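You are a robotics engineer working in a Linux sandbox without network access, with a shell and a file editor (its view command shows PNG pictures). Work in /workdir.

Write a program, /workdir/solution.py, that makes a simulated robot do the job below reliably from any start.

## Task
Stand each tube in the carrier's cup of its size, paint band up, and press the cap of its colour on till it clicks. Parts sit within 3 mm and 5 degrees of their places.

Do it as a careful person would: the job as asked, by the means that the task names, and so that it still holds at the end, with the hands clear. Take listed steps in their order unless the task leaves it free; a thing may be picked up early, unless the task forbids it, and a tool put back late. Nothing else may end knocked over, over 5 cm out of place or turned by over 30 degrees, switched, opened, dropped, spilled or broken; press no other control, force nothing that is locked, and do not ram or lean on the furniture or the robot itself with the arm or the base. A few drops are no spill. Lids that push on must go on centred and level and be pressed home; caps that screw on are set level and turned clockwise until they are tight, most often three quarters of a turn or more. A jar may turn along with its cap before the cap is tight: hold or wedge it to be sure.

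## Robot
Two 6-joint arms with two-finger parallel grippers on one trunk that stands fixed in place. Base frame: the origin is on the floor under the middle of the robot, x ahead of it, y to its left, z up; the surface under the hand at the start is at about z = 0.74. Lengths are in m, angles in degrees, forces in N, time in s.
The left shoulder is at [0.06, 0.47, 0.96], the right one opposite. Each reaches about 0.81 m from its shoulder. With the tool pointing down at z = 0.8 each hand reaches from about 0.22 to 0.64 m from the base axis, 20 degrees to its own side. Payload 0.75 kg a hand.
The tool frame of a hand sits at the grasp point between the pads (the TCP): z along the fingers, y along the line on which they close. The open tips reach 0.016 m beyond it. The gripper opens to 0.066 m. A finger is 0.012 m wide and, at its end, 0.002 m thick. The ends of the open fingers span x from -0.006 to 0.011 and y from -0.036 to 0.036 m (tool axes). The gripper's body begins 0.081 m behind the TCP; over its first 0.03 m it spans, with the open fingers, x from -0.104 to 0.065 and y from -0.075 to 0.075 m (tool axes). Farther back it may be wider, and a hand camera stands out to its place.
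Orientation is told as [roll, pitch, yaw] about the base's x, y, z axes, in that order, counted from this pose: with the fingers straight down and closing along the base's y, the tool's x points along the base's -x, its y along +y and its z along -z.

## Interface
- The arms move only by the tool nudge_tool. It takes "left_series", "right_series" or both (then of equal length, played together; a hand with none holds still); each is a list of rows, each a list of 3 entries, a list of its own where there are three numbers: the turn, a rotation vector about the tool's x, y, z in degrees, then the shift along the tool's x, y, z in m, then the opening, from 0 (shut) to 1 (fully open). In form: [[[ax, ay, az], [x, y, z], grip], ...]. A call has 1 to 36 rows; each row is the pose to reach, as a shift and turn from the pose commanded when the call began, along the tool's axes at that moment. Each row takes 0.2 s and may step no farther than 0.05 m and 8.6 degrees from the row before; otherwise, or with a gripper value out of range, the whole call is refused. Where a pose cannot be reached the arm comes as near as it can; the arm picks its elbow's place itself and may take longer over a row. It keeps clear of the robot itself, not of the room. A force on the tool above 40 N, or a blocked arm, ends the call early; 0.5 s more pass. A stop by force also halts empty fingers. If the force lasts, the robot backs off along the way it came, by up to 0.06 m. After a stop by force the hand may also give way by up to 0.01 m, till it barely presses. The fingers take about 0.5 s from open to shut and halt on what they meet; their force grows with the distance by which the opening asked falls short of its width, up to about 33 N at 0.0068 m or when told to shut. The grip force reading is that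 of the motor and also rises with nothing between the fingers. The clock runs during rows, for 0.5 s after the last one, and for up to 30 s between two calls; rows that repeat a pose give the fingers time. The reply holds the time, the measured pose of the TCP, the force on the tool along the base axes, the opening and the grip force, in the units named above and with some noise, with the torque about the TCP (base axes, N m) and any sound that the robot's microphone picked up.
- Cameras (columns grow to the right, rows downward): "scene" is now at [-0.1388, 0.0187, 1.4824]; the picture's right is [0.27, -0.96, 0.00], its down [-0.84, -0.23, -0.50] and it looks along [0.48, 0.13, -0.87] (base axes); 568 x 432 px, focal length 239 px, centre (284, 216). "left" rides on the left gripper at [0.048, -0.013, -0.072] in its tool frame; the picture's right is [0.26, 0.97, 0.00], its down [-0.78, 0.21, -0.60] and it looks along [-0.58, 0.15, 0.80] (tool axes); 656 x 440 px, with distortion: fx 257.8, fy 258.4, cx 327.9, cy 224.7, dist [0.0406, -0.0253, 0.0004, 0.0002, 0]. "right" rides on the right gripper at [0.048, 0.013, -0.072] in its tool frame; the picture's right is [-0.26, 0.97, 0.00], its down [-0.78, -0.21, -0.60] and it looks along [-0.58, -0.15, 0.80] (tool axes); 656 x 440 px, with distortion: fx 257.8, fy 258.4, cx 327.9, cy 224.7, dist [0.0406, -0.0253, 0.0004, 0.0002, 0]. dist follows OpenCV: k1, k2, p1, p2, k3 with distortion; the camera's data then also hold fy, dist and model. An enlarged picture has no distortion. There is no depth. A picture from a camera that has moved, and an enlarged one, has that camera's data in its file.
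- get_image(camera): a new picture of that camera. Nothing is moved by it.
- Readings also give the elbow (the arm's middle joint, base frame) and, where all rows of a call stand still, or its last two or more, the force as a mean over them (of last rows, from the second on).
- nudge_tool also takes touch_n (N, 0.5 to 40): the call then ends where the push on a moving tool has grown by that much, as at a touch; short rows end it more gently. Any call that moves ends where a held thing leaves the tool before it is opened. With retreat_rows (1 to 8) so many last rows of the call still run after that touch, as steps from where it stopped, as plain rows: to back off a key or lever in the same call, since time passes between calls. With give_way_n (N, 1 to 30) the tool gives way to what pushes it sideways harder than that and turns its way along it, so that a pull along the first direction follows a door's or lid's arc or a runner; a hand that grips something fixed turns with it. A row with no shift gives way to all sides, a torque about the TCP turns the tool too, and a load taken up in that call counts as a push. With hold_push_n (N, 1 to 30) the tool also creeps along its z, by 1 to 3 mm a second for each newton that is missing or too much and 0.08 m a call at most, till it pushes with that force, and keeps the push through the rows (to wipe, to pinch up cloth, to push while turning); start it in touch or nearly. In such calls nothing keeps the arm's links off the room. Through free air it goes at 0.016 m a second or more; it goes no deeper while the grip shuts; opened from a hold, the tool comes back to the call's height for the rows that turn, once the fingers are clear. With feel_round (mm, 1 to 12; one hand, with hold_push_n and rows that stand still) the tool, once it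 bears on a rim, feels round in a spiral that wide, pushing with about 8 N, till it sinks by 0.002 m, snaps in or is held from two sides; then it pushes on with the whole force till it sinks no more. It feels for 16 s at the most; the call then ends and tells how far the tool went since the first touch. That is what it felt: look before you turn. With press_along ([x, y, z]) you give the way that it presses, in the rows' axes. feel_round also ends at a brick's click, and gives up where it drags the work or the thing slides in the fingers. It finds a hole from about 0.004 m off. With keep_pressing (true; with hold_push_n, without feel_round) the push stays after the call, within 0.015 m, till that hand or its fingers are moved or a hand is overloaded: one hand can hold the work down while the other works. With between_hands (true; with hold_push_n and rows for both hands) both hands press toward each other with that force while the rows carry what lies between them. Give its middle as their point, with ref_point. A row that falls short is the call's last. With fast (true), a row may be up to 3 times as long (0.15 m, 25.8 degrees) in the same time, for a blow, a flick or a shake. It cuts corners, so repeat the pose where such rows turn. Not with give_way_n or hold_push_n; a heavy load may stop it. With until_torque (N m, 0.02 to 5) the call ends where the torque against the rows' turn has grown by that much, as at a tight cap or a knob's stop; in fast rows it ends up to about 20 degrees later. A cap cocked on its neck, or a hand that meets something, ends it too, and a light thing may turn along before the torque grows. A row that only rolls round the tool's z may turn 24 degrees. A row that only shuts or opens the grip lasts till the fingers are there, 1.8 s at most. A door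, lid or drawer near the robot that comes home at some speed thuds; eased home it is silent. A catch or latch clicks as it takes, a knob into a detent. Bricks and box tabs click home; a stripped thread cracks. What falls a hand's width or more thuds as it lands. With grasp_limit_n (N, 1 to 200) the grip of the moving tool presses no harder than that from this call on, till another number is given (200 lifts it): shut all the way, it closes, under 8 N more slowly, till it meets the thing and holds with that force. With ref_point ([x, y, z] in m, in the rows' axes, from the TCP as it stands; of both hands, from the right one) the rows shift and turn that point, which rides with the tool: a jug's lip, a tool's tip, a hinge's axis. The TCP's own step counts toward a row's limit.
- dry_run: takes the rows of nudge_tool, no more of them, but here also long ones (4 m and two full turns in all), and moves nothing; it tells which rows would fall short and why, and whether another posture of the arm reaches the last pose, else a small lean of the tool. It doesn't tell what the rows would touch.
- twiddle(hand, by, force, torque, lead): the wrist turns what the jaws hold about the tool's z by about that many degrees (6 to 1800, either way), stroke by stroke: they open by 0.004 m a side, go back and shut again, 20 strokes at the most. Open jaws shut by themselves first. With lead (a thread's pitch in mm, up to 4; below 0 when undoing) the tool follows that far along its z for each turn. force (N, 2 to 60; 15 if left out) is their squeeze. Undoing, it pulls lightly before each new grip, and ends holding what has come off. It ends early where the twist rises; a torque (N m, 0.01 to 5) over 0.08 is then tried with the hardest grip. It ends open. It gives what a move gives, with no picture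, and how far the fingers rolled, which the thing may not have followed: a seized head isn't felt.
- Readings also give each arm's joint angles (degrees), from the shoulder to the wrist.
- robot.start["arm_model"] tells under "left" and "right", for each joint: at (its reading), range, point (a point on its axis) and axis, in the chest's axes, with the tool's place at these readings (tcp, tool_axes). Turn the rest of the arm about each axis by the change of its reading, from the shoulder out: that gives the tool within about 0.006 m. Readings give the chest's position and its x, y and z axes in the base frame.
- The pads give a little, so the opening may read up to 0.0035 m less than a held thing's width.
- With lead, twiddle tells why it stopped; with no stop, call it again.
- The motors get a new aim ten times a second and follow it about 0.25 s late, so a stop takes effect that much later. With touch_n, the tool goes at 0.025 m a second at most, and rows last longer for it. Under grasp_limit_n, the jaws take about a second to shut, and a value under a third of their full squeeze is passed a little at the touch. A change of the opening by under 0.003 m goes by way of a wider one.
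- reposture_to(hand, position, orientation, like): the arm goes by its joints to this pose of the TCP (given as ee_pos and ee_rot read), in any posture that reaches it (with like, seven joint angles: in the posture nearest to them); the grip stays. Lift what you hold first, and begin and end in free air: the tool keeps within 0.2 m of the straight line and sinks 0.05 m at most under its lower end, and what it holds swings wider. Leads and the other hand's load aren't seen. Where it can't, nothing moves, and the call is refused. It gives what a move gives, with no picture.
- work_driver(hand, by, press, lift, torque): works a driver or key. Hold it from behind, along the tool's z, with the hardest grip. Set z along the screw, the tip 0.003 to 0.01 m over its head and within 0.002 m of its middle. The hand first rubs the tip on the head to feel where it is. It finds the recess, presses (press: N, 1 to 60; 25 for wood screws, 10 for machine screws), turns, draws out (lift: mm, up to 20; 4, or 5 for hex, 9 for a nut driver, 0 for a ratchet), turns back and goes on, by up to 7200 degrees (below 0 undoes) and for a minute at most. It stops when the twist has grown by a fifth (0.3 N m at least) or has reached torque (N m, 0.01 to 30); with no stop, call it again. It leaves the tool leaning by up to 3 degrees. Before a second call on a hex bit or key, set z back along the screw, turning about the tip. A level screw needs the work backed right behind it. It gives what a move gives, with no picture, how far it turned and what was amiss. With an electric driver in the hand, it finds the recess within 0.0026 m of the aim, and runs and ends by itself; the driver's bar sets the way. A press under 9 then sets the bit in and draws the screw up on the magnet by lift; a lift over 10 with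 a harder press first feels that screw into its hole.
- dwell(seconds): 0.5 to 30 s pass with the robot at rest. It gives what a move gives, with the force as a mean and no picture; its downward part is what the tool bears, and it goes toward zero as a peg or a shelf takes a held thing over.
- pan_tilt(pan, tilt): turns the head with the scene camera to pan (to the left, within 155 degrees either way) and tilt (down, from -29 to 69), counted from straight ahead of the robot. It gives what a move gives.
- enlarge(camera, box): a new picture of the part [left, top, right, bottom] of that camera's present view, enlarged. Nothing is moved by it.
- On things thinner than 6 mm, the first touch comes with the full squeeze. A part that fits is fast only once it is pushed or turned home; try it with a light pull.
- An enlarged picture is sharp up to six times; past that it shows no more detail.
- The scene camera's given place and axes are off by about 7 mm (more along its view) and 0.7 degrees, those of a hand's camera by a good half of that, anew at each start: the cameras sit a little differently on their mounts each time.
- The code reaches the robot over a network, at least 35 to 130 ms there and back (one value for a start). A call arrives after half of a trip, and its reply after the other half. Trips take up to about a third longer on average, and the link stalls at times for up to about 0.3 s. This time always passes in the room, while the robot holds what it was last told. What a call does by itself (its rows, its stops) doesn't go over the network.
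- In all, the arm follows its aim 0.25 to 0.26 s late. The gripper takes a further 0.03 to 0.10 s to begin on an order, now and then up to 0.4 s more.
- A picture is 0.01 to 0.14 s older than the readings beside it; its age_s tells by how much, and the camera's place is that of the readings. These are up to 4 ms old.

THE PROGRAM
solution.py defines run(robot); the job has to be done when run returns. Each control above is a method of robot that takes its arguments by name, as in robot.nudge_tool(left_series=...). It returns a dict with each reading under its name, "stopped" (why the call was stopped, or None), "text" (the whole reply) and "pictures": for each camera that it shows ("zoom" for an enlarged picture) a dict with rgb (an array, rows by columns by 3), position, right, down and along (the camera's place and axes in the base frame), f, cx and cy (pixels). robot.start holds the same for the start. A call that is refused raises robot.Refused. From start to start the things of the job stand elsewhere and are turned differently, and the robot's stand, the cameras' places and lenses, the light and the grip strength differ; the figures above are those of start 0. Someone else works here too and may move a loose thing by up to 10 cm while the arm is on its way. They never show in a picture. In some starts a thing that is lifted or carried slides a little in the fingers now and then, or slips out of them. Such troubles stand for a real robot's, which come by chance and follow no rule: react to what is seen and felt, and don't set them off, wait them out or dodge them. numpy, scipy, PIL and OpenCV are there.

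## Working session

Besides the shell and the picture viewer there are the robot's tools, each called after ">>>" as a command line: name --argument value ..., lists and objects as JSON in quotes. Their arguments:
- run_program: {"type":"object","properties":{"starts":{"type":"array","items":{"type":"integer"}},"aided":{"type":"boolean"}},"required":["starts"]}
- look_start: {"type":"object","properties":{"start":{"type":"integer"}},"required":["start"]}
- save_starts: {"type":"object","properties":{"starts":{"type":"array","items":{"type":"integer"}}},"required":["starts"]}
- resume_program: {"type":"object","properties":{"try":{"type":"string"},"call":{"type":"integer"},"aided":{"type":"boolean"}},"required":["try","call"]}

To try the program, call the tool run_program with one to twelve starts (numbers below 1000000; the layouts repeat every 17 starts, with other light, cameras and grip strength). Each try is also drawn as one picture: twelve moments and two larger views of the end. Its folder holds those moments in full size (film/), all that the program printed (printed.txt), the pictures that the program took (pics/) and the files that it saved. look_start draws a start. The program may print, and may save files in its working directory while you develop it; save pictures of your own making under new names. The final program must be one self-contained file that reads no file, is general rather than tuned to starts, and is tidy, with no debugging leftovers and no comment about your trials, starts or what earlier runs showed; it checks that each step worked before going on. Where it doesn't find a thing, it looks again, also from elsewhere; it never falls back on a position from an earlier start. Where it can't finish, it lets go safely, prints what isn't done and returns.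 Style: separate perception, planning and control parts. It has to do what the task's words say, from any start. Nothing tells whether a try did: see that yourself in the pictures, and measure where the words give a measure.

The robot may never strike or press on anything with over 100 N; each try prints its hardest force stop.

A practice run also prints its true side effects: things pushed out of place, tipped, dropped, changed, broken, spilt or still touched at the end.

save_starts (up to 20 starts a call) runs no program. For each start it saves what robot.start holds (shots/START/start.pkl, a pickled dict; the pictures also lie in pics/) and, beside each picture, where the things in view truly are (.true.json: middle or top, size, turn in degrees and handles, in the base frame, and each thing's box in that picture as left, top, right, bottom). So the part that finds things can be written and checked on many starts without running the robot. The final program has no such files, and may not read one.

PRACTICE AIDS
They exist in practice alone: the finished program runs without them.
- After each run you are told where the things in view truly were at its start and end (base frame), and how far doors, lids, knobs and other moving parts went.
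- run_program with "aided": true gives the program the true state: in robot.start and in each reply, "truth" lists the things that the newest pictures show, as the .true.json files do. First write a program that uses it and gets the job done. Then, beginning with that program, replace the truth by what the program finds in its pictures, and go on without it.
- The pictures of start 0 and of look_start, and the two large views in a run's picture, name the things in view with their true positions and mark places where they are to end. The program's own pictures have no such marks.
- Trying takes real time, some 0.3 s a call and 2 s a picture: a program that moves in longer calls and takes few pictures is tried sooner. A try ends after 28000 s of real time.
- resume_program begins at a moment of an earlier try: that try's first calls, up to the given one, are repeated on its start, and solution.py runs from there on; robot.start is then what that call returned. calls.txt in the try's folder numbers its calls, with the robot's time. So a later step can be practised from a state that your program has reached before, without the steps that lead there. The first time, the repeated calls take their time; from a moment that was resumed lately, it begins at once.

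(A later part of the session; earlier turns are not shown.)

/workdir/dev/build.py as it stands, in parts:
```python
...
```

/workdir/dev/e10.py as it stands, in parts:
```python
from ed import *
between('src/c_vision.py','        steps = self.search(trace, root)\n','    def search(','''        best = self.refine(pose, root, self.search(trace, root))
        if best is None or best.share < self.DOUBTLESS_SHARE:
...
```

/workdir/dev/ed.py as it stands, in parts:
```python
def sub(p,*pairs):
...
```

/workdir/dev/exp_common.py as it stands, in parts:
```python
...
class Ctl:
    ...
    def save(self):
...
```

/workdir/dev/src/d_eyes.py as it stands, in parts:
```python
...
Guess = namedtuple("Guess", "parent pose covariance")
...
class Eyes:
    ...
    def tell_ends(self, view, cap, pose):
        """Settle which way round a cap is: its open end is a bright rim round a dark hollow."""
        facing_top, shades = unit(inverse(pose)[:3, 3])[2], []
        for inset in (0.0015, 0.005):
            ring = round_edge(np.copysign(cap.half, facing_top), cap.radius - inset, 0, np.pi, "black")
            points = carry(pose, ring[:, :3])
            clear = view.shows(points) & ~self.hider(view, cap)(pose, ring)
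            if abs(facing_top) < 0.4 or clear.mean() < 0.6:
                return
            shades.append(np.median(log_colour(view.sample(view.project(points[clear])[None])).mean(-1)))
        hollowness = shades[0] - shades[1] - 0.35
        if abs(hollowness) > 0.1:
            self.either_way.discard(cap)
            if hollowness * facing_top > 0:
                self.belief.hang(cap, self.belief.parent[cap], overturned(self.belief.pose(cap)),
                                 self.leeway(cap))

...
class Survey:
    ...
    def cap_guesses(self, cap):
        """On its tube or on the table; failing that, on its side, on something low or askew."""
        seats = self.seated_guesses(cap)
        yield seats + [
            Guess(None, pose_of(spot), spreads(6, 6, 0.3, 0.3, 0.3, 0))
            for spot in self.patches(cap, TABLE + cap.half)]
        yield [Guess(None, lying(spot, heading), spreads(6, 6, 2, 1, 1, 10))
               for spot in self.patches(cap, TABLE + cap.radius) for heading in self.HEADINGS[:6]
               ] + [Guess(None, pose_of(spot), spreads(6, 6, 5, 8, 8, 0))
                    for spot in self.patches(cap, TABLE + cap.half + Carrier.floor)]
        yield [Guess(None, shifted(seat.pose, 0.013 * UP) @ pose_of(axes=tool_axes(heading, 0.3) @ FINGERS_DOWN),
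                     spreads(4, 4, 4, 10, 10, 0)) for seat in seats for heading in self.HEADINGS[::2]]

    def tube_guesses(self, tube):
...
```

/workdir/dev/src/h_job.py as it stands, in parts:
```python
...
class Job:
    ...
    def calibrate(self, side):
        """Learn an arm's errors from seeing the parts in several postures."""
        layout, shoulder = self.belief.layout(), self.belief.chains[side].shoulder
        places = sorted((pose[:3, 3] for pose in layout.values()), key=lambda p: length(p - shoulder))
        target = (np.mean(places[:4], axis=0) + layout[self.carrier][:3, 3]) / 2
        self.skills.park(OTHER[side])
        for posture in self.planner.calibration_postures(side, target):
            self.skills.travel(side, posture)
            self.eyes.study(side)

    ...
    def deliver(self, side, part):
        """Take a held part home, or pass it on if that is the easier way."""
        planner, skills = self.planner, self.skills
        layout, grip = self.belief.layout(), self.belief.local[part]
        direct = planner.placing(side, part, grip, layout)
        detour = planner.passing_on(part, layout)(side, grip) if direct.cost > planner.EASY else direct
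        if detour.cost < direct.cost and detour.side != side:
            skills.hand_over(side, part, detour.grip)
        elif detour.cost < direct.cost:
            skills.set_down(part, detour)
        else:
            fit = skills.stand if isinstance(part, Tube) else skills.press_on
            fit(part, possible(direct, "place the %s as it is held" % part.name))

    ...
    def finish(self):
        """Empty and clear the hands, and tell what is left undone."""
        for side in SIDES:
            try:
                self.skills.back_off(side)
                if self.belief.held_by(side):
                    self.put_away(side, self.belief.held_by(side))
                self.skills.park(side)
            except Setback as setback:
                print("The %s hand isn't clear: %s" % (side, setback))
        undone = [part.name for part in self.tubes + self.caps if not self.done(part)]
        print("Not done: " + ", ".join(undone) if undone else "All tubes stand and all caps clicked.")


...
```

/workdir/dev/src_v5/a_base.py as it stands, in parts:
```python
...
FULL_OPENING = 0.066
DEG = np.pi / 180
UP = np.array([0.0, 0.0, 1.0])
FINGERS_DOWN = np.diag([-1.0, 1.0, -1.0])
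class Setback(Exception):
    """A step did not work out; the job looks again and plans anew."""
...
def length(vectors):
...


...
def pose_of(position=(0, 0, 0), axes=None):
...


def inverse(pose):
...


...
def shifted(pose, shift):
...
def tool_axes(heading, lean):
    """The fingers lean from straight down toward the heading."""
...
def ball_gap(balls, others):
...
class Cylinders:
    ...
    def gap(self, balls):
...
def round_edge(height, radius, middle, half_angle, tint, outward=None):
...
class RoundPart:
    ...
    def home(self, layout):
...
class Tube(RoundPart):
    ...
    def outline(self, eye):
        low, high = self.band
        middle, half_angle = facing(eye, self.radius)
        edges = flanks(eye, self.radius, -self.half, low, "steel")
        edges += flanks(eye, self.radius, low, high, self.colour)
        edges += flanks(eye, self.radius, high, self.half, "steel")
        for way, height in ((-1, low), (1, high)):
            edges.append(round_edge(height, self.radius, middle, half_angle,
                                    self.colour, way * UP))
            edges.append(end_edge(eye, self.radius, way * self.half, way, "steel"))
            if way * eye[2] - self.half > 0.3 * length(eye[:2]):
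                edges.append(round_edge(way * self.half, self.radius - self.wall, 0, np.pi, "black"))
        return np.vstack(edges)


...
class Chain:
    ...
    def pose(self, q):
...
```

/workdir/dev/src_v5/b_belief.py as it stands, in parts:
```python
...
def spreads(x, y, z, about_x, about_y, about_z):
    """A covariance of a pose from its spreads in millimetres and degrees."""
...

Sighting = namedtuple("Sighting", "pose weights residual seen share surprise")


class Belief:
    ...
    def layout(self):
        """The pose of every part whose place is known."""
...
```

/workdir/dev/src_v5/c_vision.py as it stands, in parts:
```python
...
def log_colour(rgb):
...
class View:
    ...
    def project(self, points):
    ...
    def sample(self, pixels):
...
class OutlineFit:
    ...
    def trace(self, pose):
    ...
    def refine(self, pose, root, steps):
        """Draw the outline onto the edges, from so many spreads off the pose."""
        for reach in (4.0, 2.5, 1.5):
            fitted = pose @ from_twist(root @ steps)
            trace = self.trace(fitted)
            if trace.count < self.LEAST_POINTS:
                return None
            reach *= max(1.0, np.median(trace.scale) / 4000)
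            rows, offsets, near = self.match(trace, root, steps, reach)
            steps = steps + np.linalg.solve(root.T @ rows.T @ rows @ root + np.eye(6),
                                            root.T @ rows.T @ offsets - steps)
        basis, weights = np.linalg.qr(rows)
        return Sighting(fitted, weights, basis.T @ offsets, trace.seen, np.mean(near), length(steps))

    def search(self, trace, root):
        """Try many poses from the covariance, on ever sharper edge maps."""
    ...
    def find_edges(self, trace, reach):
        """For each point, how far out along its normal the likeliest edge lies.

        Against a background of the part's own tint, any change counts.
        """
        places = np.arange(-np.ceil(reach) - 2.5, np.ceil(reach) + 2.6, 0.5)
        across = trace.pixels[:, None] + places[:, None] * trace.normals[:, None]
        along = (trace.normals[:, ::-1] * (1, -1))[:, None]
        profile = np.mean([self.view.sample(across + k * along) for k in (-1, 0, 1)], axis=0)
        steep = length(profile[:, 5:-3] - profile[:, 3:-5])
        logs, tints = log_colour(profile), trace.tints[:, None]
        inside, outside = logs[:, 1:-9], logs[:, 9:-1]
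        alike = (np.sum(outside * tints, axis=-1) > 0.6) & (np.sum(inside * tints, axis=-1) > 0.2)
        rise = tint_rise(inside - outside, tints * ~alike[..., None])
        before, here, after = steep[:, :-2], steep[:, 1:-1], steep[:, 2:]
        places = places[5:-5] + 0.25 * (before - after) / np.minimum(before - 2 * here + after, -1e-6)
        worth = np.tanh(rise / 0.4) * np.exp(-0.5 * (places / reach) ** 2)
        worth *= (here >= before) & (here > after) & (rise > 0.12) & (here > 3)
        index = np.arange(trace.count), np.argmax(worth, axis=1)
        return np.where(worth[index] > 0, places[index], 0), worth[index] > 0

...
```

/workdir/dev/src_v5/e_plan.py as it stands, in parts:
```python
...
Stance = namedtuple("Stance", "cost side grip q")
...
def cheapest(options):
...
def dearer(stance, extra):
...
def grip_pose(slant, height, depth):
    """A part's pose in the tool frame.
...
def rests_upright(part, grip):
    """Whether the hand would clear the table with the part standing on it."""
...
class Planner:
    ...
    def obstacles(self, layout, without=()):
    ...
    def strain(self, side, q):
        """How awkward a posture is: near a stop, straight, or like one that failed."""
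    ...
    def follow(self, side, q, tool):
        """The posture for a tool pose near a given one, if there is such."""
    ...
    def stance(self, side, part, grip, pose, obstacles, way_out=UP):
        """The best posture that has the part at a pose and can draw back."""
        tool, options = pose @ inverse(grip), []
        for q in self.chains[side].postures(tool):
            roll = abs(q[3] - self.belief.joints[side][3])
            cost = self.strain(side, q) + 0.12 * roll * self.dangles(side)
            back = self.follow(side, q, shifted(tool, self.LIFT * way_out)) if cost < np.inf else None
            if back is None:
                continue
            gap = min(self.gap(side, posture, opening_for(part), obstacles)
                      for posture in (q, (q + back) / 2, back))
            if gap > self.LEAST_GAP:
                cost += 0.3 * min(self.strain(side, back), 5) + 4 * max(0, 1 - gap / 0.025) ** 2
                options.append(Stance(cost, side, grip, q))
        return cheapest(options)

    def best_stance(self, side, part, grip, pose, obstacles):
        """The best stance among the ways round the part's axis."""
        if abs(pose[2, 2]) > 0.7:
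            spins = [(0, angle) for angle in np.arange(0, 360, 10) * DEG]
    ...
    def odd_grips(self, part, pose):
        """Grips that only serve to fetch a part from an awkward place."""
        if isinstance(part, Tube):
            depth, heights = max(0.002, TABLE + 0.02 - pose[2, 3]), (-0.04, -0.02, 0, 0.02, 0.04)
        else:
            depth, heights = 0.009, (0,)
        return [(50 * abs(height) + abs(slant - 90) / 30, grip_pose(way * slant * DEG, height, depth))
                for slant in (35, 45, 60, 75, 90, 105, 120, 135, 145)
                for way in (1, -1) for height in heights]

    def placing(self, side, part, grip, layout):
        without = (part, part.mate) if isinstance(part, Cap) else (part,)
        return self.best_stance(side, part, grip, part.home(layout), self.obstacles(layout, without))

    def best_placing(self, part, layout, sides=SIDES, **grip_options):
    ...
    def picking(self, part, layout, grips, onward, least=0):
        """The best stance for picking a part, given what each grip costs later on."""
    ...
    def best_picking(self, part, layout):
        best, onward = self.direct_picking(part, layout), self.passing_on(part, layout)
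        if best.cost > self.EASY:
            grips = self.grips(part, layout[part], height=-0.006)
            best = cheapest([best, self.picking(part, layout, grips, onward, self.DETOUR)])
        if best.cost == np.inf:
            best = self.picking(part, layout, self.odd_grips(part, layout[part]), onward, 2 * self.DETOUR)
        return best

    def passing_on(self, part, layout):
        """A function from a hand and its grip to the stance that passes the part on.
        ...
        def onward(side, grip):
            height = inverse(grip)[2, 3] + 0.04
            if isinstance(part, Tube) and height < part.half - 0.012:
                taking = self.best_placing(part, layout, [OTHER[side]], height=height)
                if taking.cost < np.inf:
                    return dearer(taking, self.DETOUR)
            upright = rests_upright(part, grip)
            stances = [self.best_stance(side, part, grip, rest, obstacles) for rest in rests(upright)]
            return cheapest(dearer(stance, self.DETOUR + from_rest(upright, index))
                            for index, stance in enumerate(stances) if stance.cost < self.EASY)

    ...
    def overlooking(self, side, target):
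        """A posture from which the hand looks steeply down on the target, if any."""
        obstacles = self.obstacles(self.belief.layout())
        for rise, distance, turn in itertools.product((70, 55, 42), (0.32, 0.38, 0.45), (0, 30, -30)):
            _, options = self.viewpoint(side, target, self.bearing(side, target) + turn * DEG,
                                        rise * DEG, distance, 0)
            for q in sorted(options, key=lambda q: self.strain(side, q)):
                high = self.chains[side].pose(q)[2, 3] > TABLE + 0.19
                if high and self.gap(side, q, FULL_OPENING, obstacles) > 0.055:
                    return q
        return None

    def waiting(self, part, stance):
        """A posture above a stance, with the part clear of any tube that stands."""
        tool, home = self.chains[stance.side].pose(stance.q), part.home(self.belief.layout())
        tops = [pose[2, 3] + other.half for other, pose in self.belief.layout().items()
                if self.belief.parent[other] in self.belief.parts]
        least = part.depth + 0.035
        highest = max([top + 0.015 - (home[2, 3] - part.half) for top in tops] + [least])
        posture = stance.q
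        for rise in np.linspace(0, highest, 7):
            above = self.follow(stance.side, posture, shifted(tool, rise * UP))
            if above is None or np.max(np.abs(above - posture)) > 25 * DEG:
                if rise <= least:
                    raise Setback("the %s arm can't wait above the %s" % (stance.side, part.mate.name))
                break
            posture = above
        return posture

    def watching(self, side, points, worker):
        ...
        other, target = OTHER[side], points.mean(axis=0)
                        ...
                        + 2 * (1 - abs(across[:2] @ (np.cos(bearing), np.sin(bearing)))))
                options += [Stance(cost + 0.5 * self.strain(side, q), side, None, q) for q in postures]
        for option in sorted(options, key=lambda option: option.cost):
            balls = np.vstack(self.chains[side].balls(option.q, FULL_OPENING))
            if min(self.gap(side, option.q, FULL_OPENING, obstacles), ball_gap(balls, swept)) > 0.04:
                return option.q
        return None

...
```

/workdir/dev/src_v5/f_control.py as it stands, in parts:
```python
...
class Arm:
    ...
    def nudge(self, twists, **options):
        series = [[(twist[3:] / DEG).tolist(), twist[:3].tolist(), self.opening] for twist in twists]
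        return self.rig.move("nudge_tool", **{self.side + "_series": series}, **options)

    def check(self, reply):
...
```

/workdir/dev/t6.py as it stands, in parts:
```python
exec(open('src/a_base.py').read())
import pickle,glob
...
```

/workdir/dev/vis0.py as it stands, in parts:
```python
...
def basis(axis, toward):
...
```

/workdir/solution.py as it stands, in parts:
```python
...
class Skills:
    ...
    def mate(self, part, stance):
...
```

```bash
cd /workdir/dev; python3 - <<'E'
from ed import *
sub('src/a_base.py',
('''                edges.append(round_edge(way * self.half, self.radius - self.wall, 0, np.pi, "black"))
''','''                bore = self.radius - self.wall
                edges.append(round_edge(way * self.half, bore, 0, np.pi, "black"))
'''))
sub('src/c_vision.py',
('''        return Sighting(fitted, weights, basis.T @ offsets, trace.seen, np.mean(near), length(steps))
''','''        return Sighting(fitted, weights, basis.T @ offsets,
                        seen=trace.seen, share=np.mean(near), surprise=length(steps))
'''),
('''        places = places[5:-5] + 0.25 * (before - after) / np.minimum(before - 2 * here + after, -1e-6)
''','''        bend = np.minimum(before - 2 * here + after, -1e-6)
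        places = places[5:-5] + 0.25 * (before - after) / bend
'''))
sub('src/b_belief.py',
('''Sighting = namedtuple("Sighting", "pose weights residual seen share surprise")
''','''# A fitted pose, with weighted equations for the twist that is still left; how much
# of the outline is in view, how much of that lies on edges, and how many spreads
# the pose is from the expected one.
Sighting = namedtuple("Sighting", "pose weights residual seen share surprise")
'''))
sub('src/d_eyes.py',
('''        for inset in (0.0015, 0.005):
            ring = round_edge(np.copysign(cap.half, facing_top), cap.radius - inset, 0, np.pi, "black")
''','''        end = np.copysign(cap.half, facing_top)
        for inset in (0.0015, 0.005):
            ring = round_edge(end, cap.radius - inset, 0, np.pi, "black")
'''),
('''            shades.append(np.median(log_colour(view.sample(view.project(points[clear])[None])).mean(-1)))
''','''            colours = view.sample(view.project(points[clear])[None])
            shades.append(np.median(log_colour(colours).mean(axis=-1)))
'''),
('''        yield [Guess(None, shifted(seat.pose, 0.013 * UP) @ pose_of(axes=tool_axes(heading, 0.3) @ FINGERS_DOWN),
                     spreads(4, 4, 4, 10, 10, 0)) for seat in seats for heading in self.HEADINGS[::2]]
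''','''        tilts = [pose_of(axes=tool_axes(heading, 0.3) @ FINGERS_DOWN)
                 for heading in self.HEADINGS[::2]]
        yield [Guess(None, shifted(seat.pose, 0.013 * UP) @ tilt, spreads(4, 4, 4, 10, 10, 0))
               for seat in seats for tilt in tilts]
'''))
sub('src/e_plan.py',
('''            back = self.follow(side, q, shifted(tool, self.LIFT * way_out)) if cost < np.inf else None
''','''            back = self.follow(side, q, drawn_back) if cost < np.inf else None
'''),
('''        tool, options = pose @ inverse(grip), []
''','''        tool, options = pose @ inverse(grip), []
        drawn_back = shifted(tool, self.LIFT * way_out)
'''),
('''        return [(50 * abs(height) + abs(slant - 90) / 30, grip_pose(way * slant * DEG, height, depth))
''','''        return [(50 * abs(height) + abs(slant - 90) / 30,
                 grip_pose(way * slant * DEG, height, depth))
'''),
('''        without = (part, part.mate) if isinstance(part, Cap) else (part,)
        return self.best_stance(side, part, grip, part.home(layout), self.obstacles(layout, without))
''','''        obstacles = self.obstacles(layout, (part, part.mate) if isinstance(part, Cap) else (part,))
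        return self.best_stance(side, part, grip, part.home(layout), obstacles)
'''),
('''            best = self.picking(part, layout, self.odd_grips(part, layout[part]), onward, 2 * self.DETOUR)
''','''            grips = self.odd_grips(part, layout[part])
            best = self.picking(part, layout, grips, onward, 2 * self.DETOUR)
'''),
('''            stances = [self.best_stance(side, part, grip, rest, obstacles) for rest in rests(upright)]
''','''            stances = [self.best_stance(side, part, grip, rest, obstacles)
                       for rest in rests(upright)]
'''),
('''        return cheapest(
            dearer(self.best_stance(side, part, grip, shifted(rest, rise * UP), obstacles), 1000 * rise)
            for rest in self.rests(part, obstacles, rests_upright(part, grip))
            for rise in (0, 0.01, 0.025))
''','''        rests = self.rests(part, obstacles, rests_upright(part, grip))
        return cheapest(
            dearer(self.best_stance(side, part, grip, shifted(rest, rise * UP), obstacles), extra)
            for rest in rests for extra, rise in ((0, 0), (10, 0.01), (25, 0.025)))
'''),
('''        for rise, distance, turn in itertools.product((70, 55, 42), (0.32, 0.38, 0.45), (0, 30, -30)):
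''','''        for rise, distance, turn in itertools.product(
                (70, 55, 42), (0.32, 0.38, 0.45), (0, 30, -30)):
'''),
('''                    raise Setback("the %s arm can't wait above the %s" % (stance.side, part.mate.name))
''','''                    raise Setback("there is no way to wait above the " + part.mate.name)
'''),
('''                options += [Stance(cost + 0.5 * self.strain(side, q), side, None, q) for q in postures]
''','''                options += [Stance(cost + 0.5 * self.strain(side, q), side, None, q)
                            for q in postures]
'''),
('''            if min(self.gap(side, option.q, FULL_OPENING, obstacles), ball_gap(balls, swept)) > 0.04:
''','''            room = min(self.gap(side, option.q, FULL_OPENING, obstacles), ball_gap(balls, swept))
            if room > 0.04:
'''))
sub('src/f_control.py',
('''        series = [[(twist[3:] / DEG).tolist(), twist[:3].tolist(), self.opening] for twist in twists]
''','''        series = [[(twist[3:] / DEG).tolist(), twist[:3].tolist(), self.opening]
                  for twist in twists]
'''))
sub('src/h_job.py',
('''        places = sorted((pose[:3, 3] for pose in layout.values()), key=lambda p: length(p - shoulder))
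''','''        places = sorted((pose[:3, 3] for pose in layout.values()),
                        key=lambda place: length(place - shoulder))
'''),
('''        direct = planner.placing(side, part, grip, layout)
        detour = planner.passing_on(part, layout)(side, grip) if direct.cost > planner.EASY else direct
''','''        direct = detour = planner.placing(side, part, grip, layout)
        if direct.cost > planner.EASY:
            detour = planner.passing_on(part, layout)(side, grip)
'''),
('''        print("Not done: " + ", ".join(undone) if undone else "All tubes stand and all caps clicked.")
''','''        if undone:
            print("Not done:", ", ".join(undone))
        else:
            print("All tubes stand and all caps clicked.")
'''))
E
python3 build.py clean; awk 'length>100{print FILENAME": "FNR": "length}' src/*.py; wc -l ../solution.py; export OMP_NUM_THREADS=1 OPENBLAS_NUM_THREADS=1; python3 t14.py 3 2>&1 | tail -12; python3 t35.py 029_start61; grep -n -i "truth\|open(\|pickle\|sleep\|trial\|debug" ../solution.py
```

```text
2225 ../solution.py
3 True 8s yt:L80(8.0)>H80[0.8 72] yc:R48(2.8)[2.0 52] rt:L72(1.8)[0.5 148] rc:R40(1.1)[0.4 52] bt:L72(0.7)[0.1 148] bc:R30(0.4)[0.1 52] gt:L72(0.5)[0.1 148] gc:R30(0.3)[0.0 52]
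029_start61 found 40 missing 0 wide 0  max 4.5 relmax 2.6 rms 1.8 14s
mean [40.   0.   0.   4.5  2.6  1.8] max [40.   0.   0.   4.5  2.6  1.8]
709:    TRIALS = 1200
754:            jumps = random.normal(size=(self.TRIALS, 6)) * np.minimum(1.4, stride / sizes)
755:            trials = np.vstack([best, np.resize(best, jumps.shape) + jumps @ axes])
756:            pixels = trace.pixels[some] + np.einsum("nij,kj->kni", modes, trials)
761:            scores -= 0.004 * np.sum(trials ** 2, axis=1)
762:            best, stride = trials[np.argsort(-scores)[:20]], stride / 2.2
```

```bash
cd /workdir/dev; sed -i 's/TRIALS/SAMPLES/g; s/\btrials\b/samples/g' src/c_vision.py; python3 build.py clean; awk 'length>100{print FILENAME": "FNR": "length}' src/*.py; sed -n 750,764p ../solution.py; cp ../solution.py /workdir/dev/clean_v1.py; md5sum ../solution.py
```

```text
        sizes = sizes / np.sqrt(len(some)) + 1e-9
        random = np.random.default_rng(0)
        best, stride = np.zeros((1, 6)), 1.4 * sizes[0]
        while stride > 1.2:
            jumps = random.normal(size=(self.SAMPLES, 6)) * np.minimum(1.4, stride / sizes)
            samples = np.vstack([best, np.resize(best, jumps.shape) + jumps @ axes])
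            pixels = trace.pixels[some] + np.einsum("nij,kj->kni", modes, samples)
            blur = 2 ** int(np.clip(np.log2(stride / 3), 0, 3))
            slopes = self.view.slopes(pixels, blur)
            change = -np.einsum("knic,ni->knc", slopes, trace.normals[some])
            scores = np.mean(np.tanh(tint_rise(change, trace.tints[some]) / 0.4), axis=1)
            scores -= 0.004 * np.sum(samples ** 2, axis=1)
            best, stride = samples[np.argsort(-scores)[:20]], stride / 2.2
        return best[0]

935414c73801686f581876b698bb67dd  ../solution.py
```

>>> run_program --starts '[73,74,75,76,77,78,79,80,81,82,83,84]' --aided false

```text
start 73: the program ran to its end; ended at 603 s after 708 calls; force stops 0; side effects: none; picture: runs/030_start73/film.png
truly, at the start (base frame, m): tube carrier middle [0.502, 0.022, 0.763], turned -31.0 degrees; yellow banded tube middle [0.34, 0.392, 0.766], turned -90.0 degrees; red banded tube middle [0.34, 0.264, 0.77], turned -90.0 degrees; blue banded tube middle [0.34, 0.456, 0.773], turned -90.0 degrees; green banded tube middle [0.34, 0.328, 0.777], turned -90.0 degrees; end cap middle [0.453, -0.182, 0.75], turned -70.0 degrees; end cap middle [0.279, -0.194, 0.75], turned -157.0 degrees; end cap middle [0.268, -0.126, 0.75], turned 115.0 degrees; end cap middle [0.304, -0.036, 0.75], turned -22.0 degrees
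truly, at the end (base frame, m): tube carrier middle [0.503, 0.023, 0.763], turned -31.0 degrees; yellow banded tube middle [0.416, 0.082, 0.813], turned 44.0 degrees; red banded tube middle [0.471, 0.048, 0.813], turned -164.0 degrees; blue banded tube middle [0.531, 0.013, 0.813], turned -162.0 degrees; green banded tube middle [0.595, -0.027, 0.813], turned -153.0 degrees; end cap middle [0.416, 0.082, 0.871], turned -171.0 degrees; end cap middle [0.471, 0.048, 0.871], turned 51.0 degrees; end cap middle [0.531, 0.013, 0.871], turned -178.0 degrees; end cap middle [0.595, -0.027, 0.871], turned -152.0 degrees
All tubes stand and all caps clicked.

start 74: the program ran to its end; ended at 630 s after 734 calls; force stops 0; side effects: none; picture: runs/030_start74/film.png
truly, at the start (base frame, m): tube carrier middle [0.414, 0.067, 0.763], turned -35.0 degrees; yellow banded tube middle [0.39, 0.342, 0.766], turned -90.0 degrees; red banded tube middle [0.39, 0.214, 0.77], turned -90.0 degrees; blue banded tube middle [0.39, 0.406, 0.773], turned -90.0 degrees; green banded tube middle [0.39, 0.278, 0.777], turned -90.0 degrees; end cap middle [0.271, -0.179, 0.75], turned 100.0 degrees; end cap middle [0.346, -0.147, 0.75], turned -27.0 degrees; end cap middle [0.428, -0.382, 0.75], turned 158.0 degrees; end cap middle [0.329, -0.306, 0.75], turned -39.0 degrees
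truly, at the end (base frame, m): tube carrier middle [0.414, 0.067, 0.763], turned -35.0 degrees; yellow banded tube middle [0.332, 0.133, 0.813], turned 19.0 degrees; red banded tube middle [0.385, 0.095, 0.813], turned -103.0 degrees; blue banded tube middle [0.441, 0.054, 0.813], turned -167.0 degrees; green banded tube middle [0.502, 0.011, 0.813], turned 166.0 degrees; end cap middle [0.332, 0.133, 0.871], turned -46.0 degrees; end cap middle [0.385, 0.095, 0.871], turned -177.0 degrees; end cap middle [0.441, 0.054, 0.871], turned 51.0 degrees; end cap middle [0.502, 0.011, 0.871], turned -6.0 degrees
All tubes stand and all caps clicked.

start 75: the program ran to its end; ended at 600 s after 707 calls; force stops 0; side effects: none; picture: runs/030_start75/film.png
truly, at the start (base frame, m): tube carrier middle [0.496, -0.014, 0.763], turned 178.0 degrees; yellow banded tube middle [0.39, 0.292, 0.766], turned -90.0 degrees; red banded tube middle [0.39, 0.164, 0.77], turned -90.0 degrees; blue banded tube middle [0.39, 0.356, 0.773], turned -90.0 degrees; green banded tube middle [0.39, 0.228, 0.777], turned -90.0 degrees; end cap middle [0.509, -0.113, 0.75], turned -153.0 degrees; end cap middle [0.463, -0.196, 0.75], turned 102.0 degrees; end cap middle [0.458, -0.294, 0.75], turned 28.0 degrees; end cap middle [0.571, -0.219, 0.75], turned -45.0 degrees
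truly, at the end (base frame, m): tube carrier middle [0.496, -0.014, 0.763], turned 178.0 degrees; yellow banded tube middle [0.6, -0.024, 0.813], turned 44.0 degrees; red banded tube middle [0.535, -0.021, 0.813], turned -157.0 degrees; blue banded tube middle [0.465, -0.019, 0.813], turned -142.0 degrees; green banded tube middle [0.39, -0.017, 0.813], turned -141.0 degrees; end cap middle [0.6, -0.024, 0.871], turned -120.0 degrees; end cap middle [0.535, -0.021, 0.871], turned -151.0 degrees; end cap middle [0.465, -0.019, 0.871], turned -154.0 degrees; end cap middle [0.39, -0.017, 0.871], turned 13.0 degrees
All tubes stand and all caps clicked.

start 76: the program ran to its end; ended at 629 s after 740 calls; force stops 0; side effects: none; picture: runs/030_start76/film.png
truly, at the start (base frame, m): tube carrier middle [0.566, 0.005, 0.763], turned 157.0 degrees; yellow banded tube middle [0.39, 0.342, 0.766], turned -90.0 degrees; red banded tube middle [0.39, 0.214, 0.77], turned -90.0 degrees; blue banded tube middle [0.39, 0.406, 0.773], turned -90.0 degrees; green banded tube middle [0.39, 0.278, 0.777], turned -90.0 degrees; end cap middle [0.494, -0.139, 0.75], turned -143.0 degrees; end cap middle [0.271, -0.12, 0.75], turned -142.0 degrees; end cap middle [0.371, -0.087, 0.75], turned 62.0 degrees; end cap middle [0.313, 0.025, 0.75], turned 60.0 degrees
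truly, at the end (base frame, m): tube carrier middle [0.567, 0.005, 0.763], turned 157.0 degrees; yellow banded tube middle [0.661, -0.042, 0.813], turned -38.0 degrees; red banded tube middle [0.601, -0.017, 0.813], turned -155.0 degrees; blue banded tube middle [0.536, 0.011, 0.813], turned -164.0 degrees; green banded tube middle [0.468, 0.04, 0.813], turned -135.0 degrees; end cap middle [0.661, -0.042, 0.871], turned 142.0 degrees; end cap middle [0.601, -0.017, 0.871], turned 115.0 degrees; end cap middle [0.536, 0.011, 0.871], turned 79.0 degrees; end cap middle [0.468, 0.04, 0.871], turned -14.0 degrees
All tubes stand and all caps clicked.

start 77: the program ran to its end; ended at 709 s after 767 calls; force stops 0; side effects: none; picture: runs/030_start77/film.png
truly, at the start (base frame, m): tube carrier middle [0.51, -0.03, 0.763], turned -111.0 degrees; yellow banded tube middle [0.39, 0.342, 0.766], turned -90.0 degrees; red banded tube middle [0.39, 0.214, 0.77], turned -90.0 degrees; blue banded tube middle [0.39, 0.406, 0.773], turned -90.0 degrees; green banded tube middle [0.39, 0.278, 0.777], turned -90.0 degrees; end cap middle [0.646, -0.18, 0.75], turned 48.0 degrees; end cap middle [0.314, -0.206, 0.75], turned -135.0 degrees; end cap middle [0.45, -0.289, 0.75], turned -3.0 degrees; end cap middle [0.309, -0.029, 0.75], turned -15.0 degrees
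truly, at the end (base frame, m): tube carrier middle [0.51, -0.03, 0.763], turned -111.0 degrees; yellow banded tube middle [0.552, 0.066, 0.813], turned 47.0 degrees; red banded tube middle [0.529, 0.005, 0.813], turned -107.0 degrees; blue banded tube middle [0.505, -0.06, 0.813], turned -112.0 degrees; green banded tube middle [0.478, -0.13, 0.813], turned -121.0 degrees; end cap middle [0.552, 0.066, 0.871], turned 99.0 degrees; end cap middle [0.529, 0.005, 0.871], turned 14.0 degrees; end cap middle [0.505, -0.06, 0.871], turned 166.0 degrees; end cap middle [0.478, -0.13, 0.871], turned 54.0 degrees
All tubes stand and all caps clicked.

start 78: the program ran to its end; ended at 723 s after 813 calls; force stops 0; side effects: none; picture: runs/030_start78/film.png
truly, at the start (base frame, m): tube carrier middle [0.593, 0.089, 0.763], turned -123.0 degrees; yellow banded tube middle [0.39, 0.392, 0.766], turned -90.0 degrees; red banded tube middle [0.39, 0.264, 0.77], turned -90.0 degrees; blue banded tube middle [0.39, 0.456, 0.773], turned -90.0 degrees; green banded tube middle [0.39, 0.328, 0.777], turned -90.0 degrees; end cap middle [0.537, -0.099, 0.75], turned 8.0 degrees; end cap middle [0.594, -0.122, 0.75], turned 144.0 degrees; end cap middle [0.302, -0.261, 0.75], turned -74.0 degrees; end cap middle [0.424, -0.139, 0.75], turned -101.0 degrees
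truly, at the end (base frame, m): tube carrier middle [0.593, 0.089, 0.763], turned -123.0 degrees; yellow banded tube middle [0.655, 0.174, 0.813], turned 65.0 degrees; red banded tube middle [0.62, 0.12, 0.813], turned -123.0 degrees; blue banded tube middle [0.582, 0.06, 0.813], turned -133.0 degrees; green banded tube middle [0.542, -0.003, 0.813], turned -112.0 degrees; end cap middle [0.655, 0.174, 0.871], turned 175.0 degrees; end cap middle [0.62, 0.12, 0.871], turned -68.0 degrees; end cap middle [0.582, 0.06, 0.871], turned 75.0 degrees; end cap middle [0.542, -0.003, 0.871], turned 167.0 degrees
All tubes stand and all caps clicked.

start 79: the program ran to its end; ended at 783 s after 823 calls; force stops 0; side effects: none; picture: runs/030_start79/film.png
truly, at the start (base frame, m): tube carrier middle [0.643, -0.16, 0.763], turned -179.0 degrees; yellow banded tube middle [0.44, 0.392, 0.766], turned -90.0 degrees; red banded tube middle [0.44, 0.264, 0.77], turned -90.0 degrees; blue banded tube middle [0.44, 0.456, 0.773], turned -90.0 degrees; green banded tube middle [0.44, 0.328, 0.777], turned -90.0 degrees; end cap middle [0.484, -0.032, 0.75], turned -176.0 degrees; end cap middle [0.479, -0.32, 0.75], turned -9.0 degrees; end cap middle [0.321, -0.075, 0.75], turned -63.0 degrees; end cap middle [0.301, -0.254, 0.75], turned 77.0 degrees
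truly, at the end (base frame, m): tube carrier middle [0.643, -0.16, 0.763], turned -179.0 degrees; yellow banded tube middle [0.748, -0.165, 0.813], turned -45.0 degrees; red banded tube middle [0.683, -0.165, 0.813], turned 155.0 degrees; blue banded tube middle [0.613, -0.167, 0.813], turned 140.0 degrees; green banded tube middle [0.538, -0.168, 0.813], turned 141.0 degrees; end cap middle [0.748, -0.165, 0.871], turned 178.0 degrees; end cap middle [0.683, -0.165, 0.871], turned 2.0 degrees; end cap middle [0.613, -0.167, 0.871], turned 26.0 degrees; end cap middle [0.538, -0.168, 0.871], turned -82.0 degrees
All tubes stand and all caps clicked.

start 80: the program ran to its end; ended at 621 s after 731 calls; force stops 0; side effects: none; picture: runs/030_start80/film.png
truly, at the start (base frame, m): tube carrier middle [0.432, 0.05, 0.763], turned 92.0 degrees; yellow banded tube middle [0.34, 0.392, 0.766], turned -90.0 degrees; red banded tube middle [0.34, 0.264, 0.77], turned -90.0 degrees; blue banded tube middle [0.34, 0.456, 0.773], turned -90.0 degrees; green banded tube middle [0.34, 0.328, 0.777], turned -90.0 degrees; end cap middle [0.281, 0.072, 0.75], turned -172.0 degrees; end cap middle [0.283, -0.292, 0.75], turned -112.0 degrees; end cap middle [0.275, -0.197, 0.75], turned 80.0 degrees; end cap middle [0.347, -0.355, 0.75], turned 116.0 degrees
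truly, at the end (base frame, m): tube carrier middle [0.432, 0.05, 0.763], turned 92.0 degrees; yellow banded tube middle [0.431, -0.056, 0.813], turned 81.0 degrees; red banded tube middle [0.428, 0.009, 0.813], turned -140.0 degrees; blue banded tube middle [0.425, 0.079, 0.813], turned -137.0 degrees; green banded tube middle [0.422, 0.154, 0.813], turned -129.0 degrees; end cap middle [0.431, -0.056, 0.871], turned 122.0 degrees; end cap middle [0.428, 0.009, 0.871], turned 51.0 degrees; end cap middle [0.425, 0.079, 0.871], turned -48.0 degrees; end cap middle [0.422, 0.154, 0.871], turned 167.0 degrees
All tubes stand and all caps clicked.

start 81: the program ran to its end; ended at 636 s after 711 calls; force stops 0; side effects: none; picture: runs/030_start81/film.png
truly, at the start (base frame, m): tube carrier middle [0.515, 0.009, 0.763], turned -9.0 degrees; yellow banded tube middle [0.49, 0.392, 0.766], turned -90.0 degrees; red banded tube middle [0.49, 0.264, 0.77], turned -90.0 degrees; blue banded tube middle [0.49, 0.456, 0.773], turned -90.0 degrees; green banded tube middle [0.49, 0.328, 0.777], turned -90.0 degrees; end cap middle [0.619, -0.122, 0.75], turned 39.0 degrees; end cap middle [0.518, -0.171, 0.75], turned -17.0 degrees; end cap middle [0.391, -0.127, 0.75], turned 174.0 degrees; end cap middle [0.558, -0.261, 0.75], turned -15.0 degrees
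truly, at the end (base frame, m): tube carrier middle [0.515, 0.009, 0.763], turned -9.0 degrees; yellow banded tube middle [0.412, 0.031, 0.813], turned 39.0 degrees; red banded tube middle [0.477, 0.021, 0.813], turned -139.0 degrees; blue banded tube middle [0.546, 0.01, 0.813], turned -141.0 degrees; green banded tube middle [0.62, -0.002, 0.813], turned -147.0 degrees; end cap middle [0.412, 0.031, 0.871], turned 60.0 degrees; end cap middle [0.477, 0.021, 0.871], turned 35.0 degrees; end cap middle [0.546, 0.01, 0.871], turned -85.0 degrees; end cap middle [0.62, -0.002, 0.871], turned -74.0 degrees
All tubes stand and all caps clicked.

start 82: the program ran to its end; ended at 696 s after 802 calls; force stops 0; side effects: none; picture: runs/030_start82/film.png
truly, at the start (base frame, m): tube carrier middle [0.492, -0.067, 0.763], turned 136.0 degrees; yellow banded tube middle [0.39, 0.242, 0.766], turned -90.0 degrees; red banded tube middle [0.39, 0.114, 0.77], turned -90.0 degrees; blue banded tube middle [0.39, 0.306, 0.773], turned -90.0 degrees; green banded tube middle [0.39, 0.178, 0.777], turned -90.0 degrees; end cap middle [0.309, -0.191, 0.75], turned 12.0 degrees; end cap middle [0.305, -0.1, 0.75], turned 112.0 degrees; end cap middle [0.416, -0.297, 0.75], turned 176.0 degrees; end cap middle [0.494, -0.255, 0.75], turned -7.0 degrees
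truly, at the end (base frame, m): tube carrier middle [0.492, -0.067, 0.763], turned 136.0 degrees; yellow banded tube middle [0.563, -0.144, 0.813], turned -43.0 degrees; red banded tube middle [0.516, -0.099, 0.813], turned -124.0 degrees; blue banded tube middle [0.466, -0.05, 0.813], turned -105.0 degrees; green banded tube middle [0.412, 0.002, 0.813], turned -134.0 degrees; end cap middle [0.563, -0.144, 0.871], turned 148.0 degrees; end cap middle [0.516, -0.099, 0.871], turned -141.0 degrees; end cap middle [0.466, -0.05, 0.871], turned -38.0 degrees; end cap middle [0.412, 0.002, 0.871], turned -120.0 degrees
Setback: the yellow tube isn't seen where it was
All tubes stand and all caps clicked.

start 83: the program ran to its end; ended at 793 s after 845 calls; force stops 0; side effects: none; picture: runs/030_start83/film.png
truly, at the start (base frame, m): tube carrier middle [0.571, 0.064, 0.763], turned -124.0 degrees; yellow banded tube middle [0.49, 0.392, 0.766], turned -90.0 degrees; red banded tube middle [0.49, 0.264, 0.77], turned -90.0 degrees; blue banded tube middle [0.49, 0.456, 0.773], turned -90.0 degrees; green banded tube middle [0.49, 0.328, 0.777], turned -90.0 degrees; end cap middle [0.57, -0.153, 0.75], turned -156.0 degrees; end cap middle [0.493, -0.247, 0.75], turned -53.0 degrees; end cap middle [0.39, -0.043, 0.75], turned 8.0 degrees; end cap middle [0.49, -0.416, 0.75], turned -137.0 degrees
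truly, at the end (base frame, m): tube carrier middle [0.571, 0.064, 0.763], turned -124.0 degrees; yellow banded tube middle [0.636, 0.147, 0.813], turned 64.0 degrees; red banded tube middle [0.599, 0.094, 0.813], turned -124.0 degrees; blue banded tube middle [0.559, 0.036, 0.813], turned -136.0 degrees; green banded tube middle [0.517, -0.026, 0.813], turned -115.0 degrees; end cap middle [0.636, 0.147, 0.871], turned -22.0 degrees; end cap middle [0.599, 0.094, 0.871], turned -158.0 degrees; end cap middle [0.559, 0.036, 0.871], turned 62.0 degrees; end cap middle [0.517, -0.026, 0.871], turned 57.0 degrees
All tubes stand and all caps clicked.

start 84: the program ran to its end; ended at 746 s after 798 calls; force stops 0; side effects: none; picture: runs/030_start84/film.png
truly, at the start (base frame, m): tube carrier middle [0.601, -0.112, 0.763], turned 142.0 degrees; yellow banded tube middle [0.44, 0.242, 0.766], turned -90.0 degrees; red banded tube middle [0.44, 0.114, 0.77], turned -90.0 degrees; blue banded tube middle [0.44, 0.306, 0.773], turned -90.0 degrees; green banded tube middle [0.44, 0.178, 0.777], turned -90.0 degrees; end cap middle [0.415, -0.404, 0.75], turned -38.0 degrees; end cap middle [0.457, -0.327, 0.75], turned -70.0 degrees; end cap middle [0.414, -0.178, 0.75], turned -160.0 degrees; end cap middle [0.373, 0.006, 0.75], turned 9.0 degrees
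truly, at the end (base frame, m): tube carrier middle [0.602, -0.111, 0.763], turned 142.0 degrees; yellow banded tube middle [0.681, -0.181, 0.813], turned -29.0 degrees; red banded tube middle [0.629, -0.141, 0.813], turned 123.0 degrees; blue banded tube middle [0.574, -0.098, 0.813], turned 153.0 degrees; green banded tube middle [0.515, -0.052, 0.813], turned -157.0 degrees; end cap middle [0.681, -0.181, 0.871], turned -166.0 degrees; end cap middle [0.629, -0.141, 0.871], turned 73.0 degrees; end cap middle [0.574, -0.098, 0.871], turned -48.0 degrees; end cap middle [0.515, -0.052, 0.871], turned 12.0 degrees
All tubes stand and all caps clicked.
```

```bash
cd /workdir/runs; ls 030_start82 030_start82/film; cat 030_start82/printed.txt; for r in 030_start*; do echo -n "$r "; cut -d' ' -f4 $r/calls.txt | sort | uniq -c | tr '\n' ' '; echo; done; grep -n "pan_tilt" 030_start82/calls.txt
```

```text
030_start82:
calls.txt
film
film.png
pics
printed.txt
solution.py

030_start82/film:
00_0s.png
01_31s.png
02_65s.png
03_99s.png
04_142s.png
05_188s.png
06_233s.png
07_321s.png
08_440s.png
09_541s.png
10_632s.png
11_696s.png
Setback: the yellow tube isn't seen where it was
All tubes stand and all caps clicked.
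030_start73     101 dwell     112 enlarge      92 get_image      28 nudge_tool       2 pan_tilt     373 reposture_to 
030_start74     100 dwell     124 enlarge      94 get_image      28 nudge_tool       2 pan_tilt     386 reposture_to 
030_start75      94 dwell     109 enlarge      92 get_image      28 nudge_tool       2 pan_tilt     382 reposture_to 
030_start76     105 dwell     117 enlarge     101 get_image      33 nudge_tool       2 pan_tilt     381 reposture_to 
030_start77     102 dwell     117 enlarge      94 get_image      28 nudge_tool       2 pan_tilt     424 reposture_to 
030_start78     116 dwell     114 enlarge     107 get_image      35 nudge_tool       2 pan_tilt     439 reposture_to 
030_start79     118 dwell     109 enlarge     114 get_image      42 nudge_tool       2 pan_tilt     436 reposture_to 
030_start80     101 dwell     126 enlarge      99 get_image      28 nudge_tool       2 pan_tilt     375 reposture_to 
030_start81     101 dwell     111 enlarge      94 get_image      28 nudge_tool       2 pan_tilt     375 reposture_to 
030_start82     106 dwell     120 enlarge     104 get_image      35 nudge_tool       3 pan_tilt     432 reposture_to 
030_start83     121 dwell     118 enlarge     110 get_image      34 nudge_tool       2 pan_tilt     460 reposture_to 
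030_start84     111 dwell     104 enlarge     107 get_image      41 nudge_tool       2 pan_tilt     429 reposture_to 
7:7 8.3 s pan_tilt
163:163 167.0 s pan_tilt
796:796 694.2 s pan_tilt
```

View /workdir/runs/030_start82/film.png

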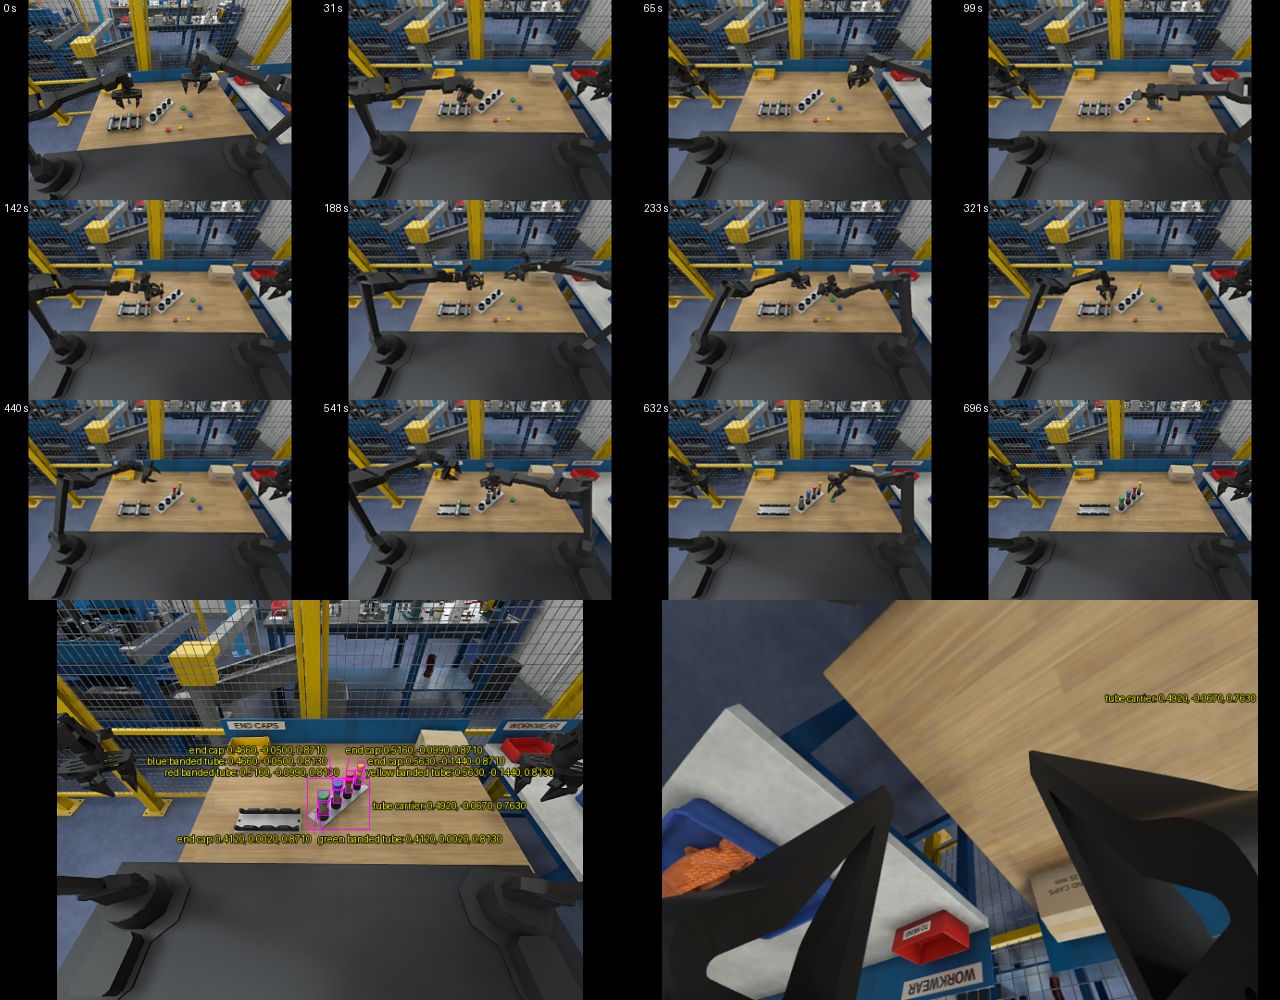

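```bash
cd /workdir/runs; cat > /workdir/dev/ends.py <<'E'
"""montage of the last close-up of the carrier in each try"""
import sys,glob,json,numpy as np
from PIL import Image,ImageDraw
runs=sorted(glob.glob('/workdir/runs/%s*'%sys.argv[1])); M=Image.new('RGB',(4*426,((len(runs)+3)//4)*324))
for i,r in enumerate(runs):
    fs=sorted(glob.glob(r+'/pics/*.png'),key=lambda f:int(f.split('/')[-1].split('_')[0]))
    k=max(j for j,f in enumerate(fs) if f.endswith('scene.png'))
    im=Image.open(fs[k+1]).convert('RGB').resize((426,324),Image.LANCZOS); ImageDraw.Draw(im).text((4,4),r.split('/')[-1],fill=(255,255,0))
    M.paste(im,(i%4*426,i//4*324))
M.save('/workdir/dev/ends.png')
E
python3 /workdir/dev/ends.py 030; sed -n 120,185p 030_start82/calls.txt | awk '{printf "%s:%s ", $1,$4}'; echo; ls 030_start82/pics | grep png | sort -n | sed -n 28,50p | tr '\n' ' '
```

```text
120:reposture_to 121:dwell 122:get_image 123:reposture_to 124:dwell 125:get_image 126:reposture_to 127:nudge_tool 128:reposture_to 129:reposture_to 130:dwell 131:get_image 132:reposture_to 133:reposture_to 134:reposture_to 135:reposture_to 136:reposture_to 137:reposture_to 138:reposture_to 139:reposture_to 140:dwell 141:get_image 142:nudge_tool 143:reposture_to 144:reposture_to 145:reposture_to 146:reposture_to 147:reposture_to 148:dwell 149:get_image 150:nudge_tool 151:dwell 152:get_image 153:reposture_to 154:reposture_to 155:reposture_to 156:reposture_to 157:reposture_to 158:reposture_to 159:reposture_to 160:reposture_to 161:reposture_to 162:reposture_to 163:pan_tilt 164:dwell 165:get_image 166:enlarge 167:enlarge 168:enlarge 169:enlarge 170:enlarge 171:reposture_to 172:reposture_to 173:reposture_to 174:reposture_to 175:reposture_to 176:dwell 177:get_image 178:nudge_tool 179:reposture_to 180:reposture_to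 181:reposture_to 182:reposture_to 183:reposture_to 184:dwell 185:get_image 
075_left.png 084_right.png 089_right.png 099_right.png 113_right.png 124_right.png 138_left.png 142_left.png 145_left.png 152_left.png 163_left.png 173_right.png 176_left.png 191_scene.png 192_zoom.png 193_zoom.png 194_zoom.png 195_zoom.png 196_zoom.png 204_left.png 213_right.png 216_right.png 220_right.png 
```

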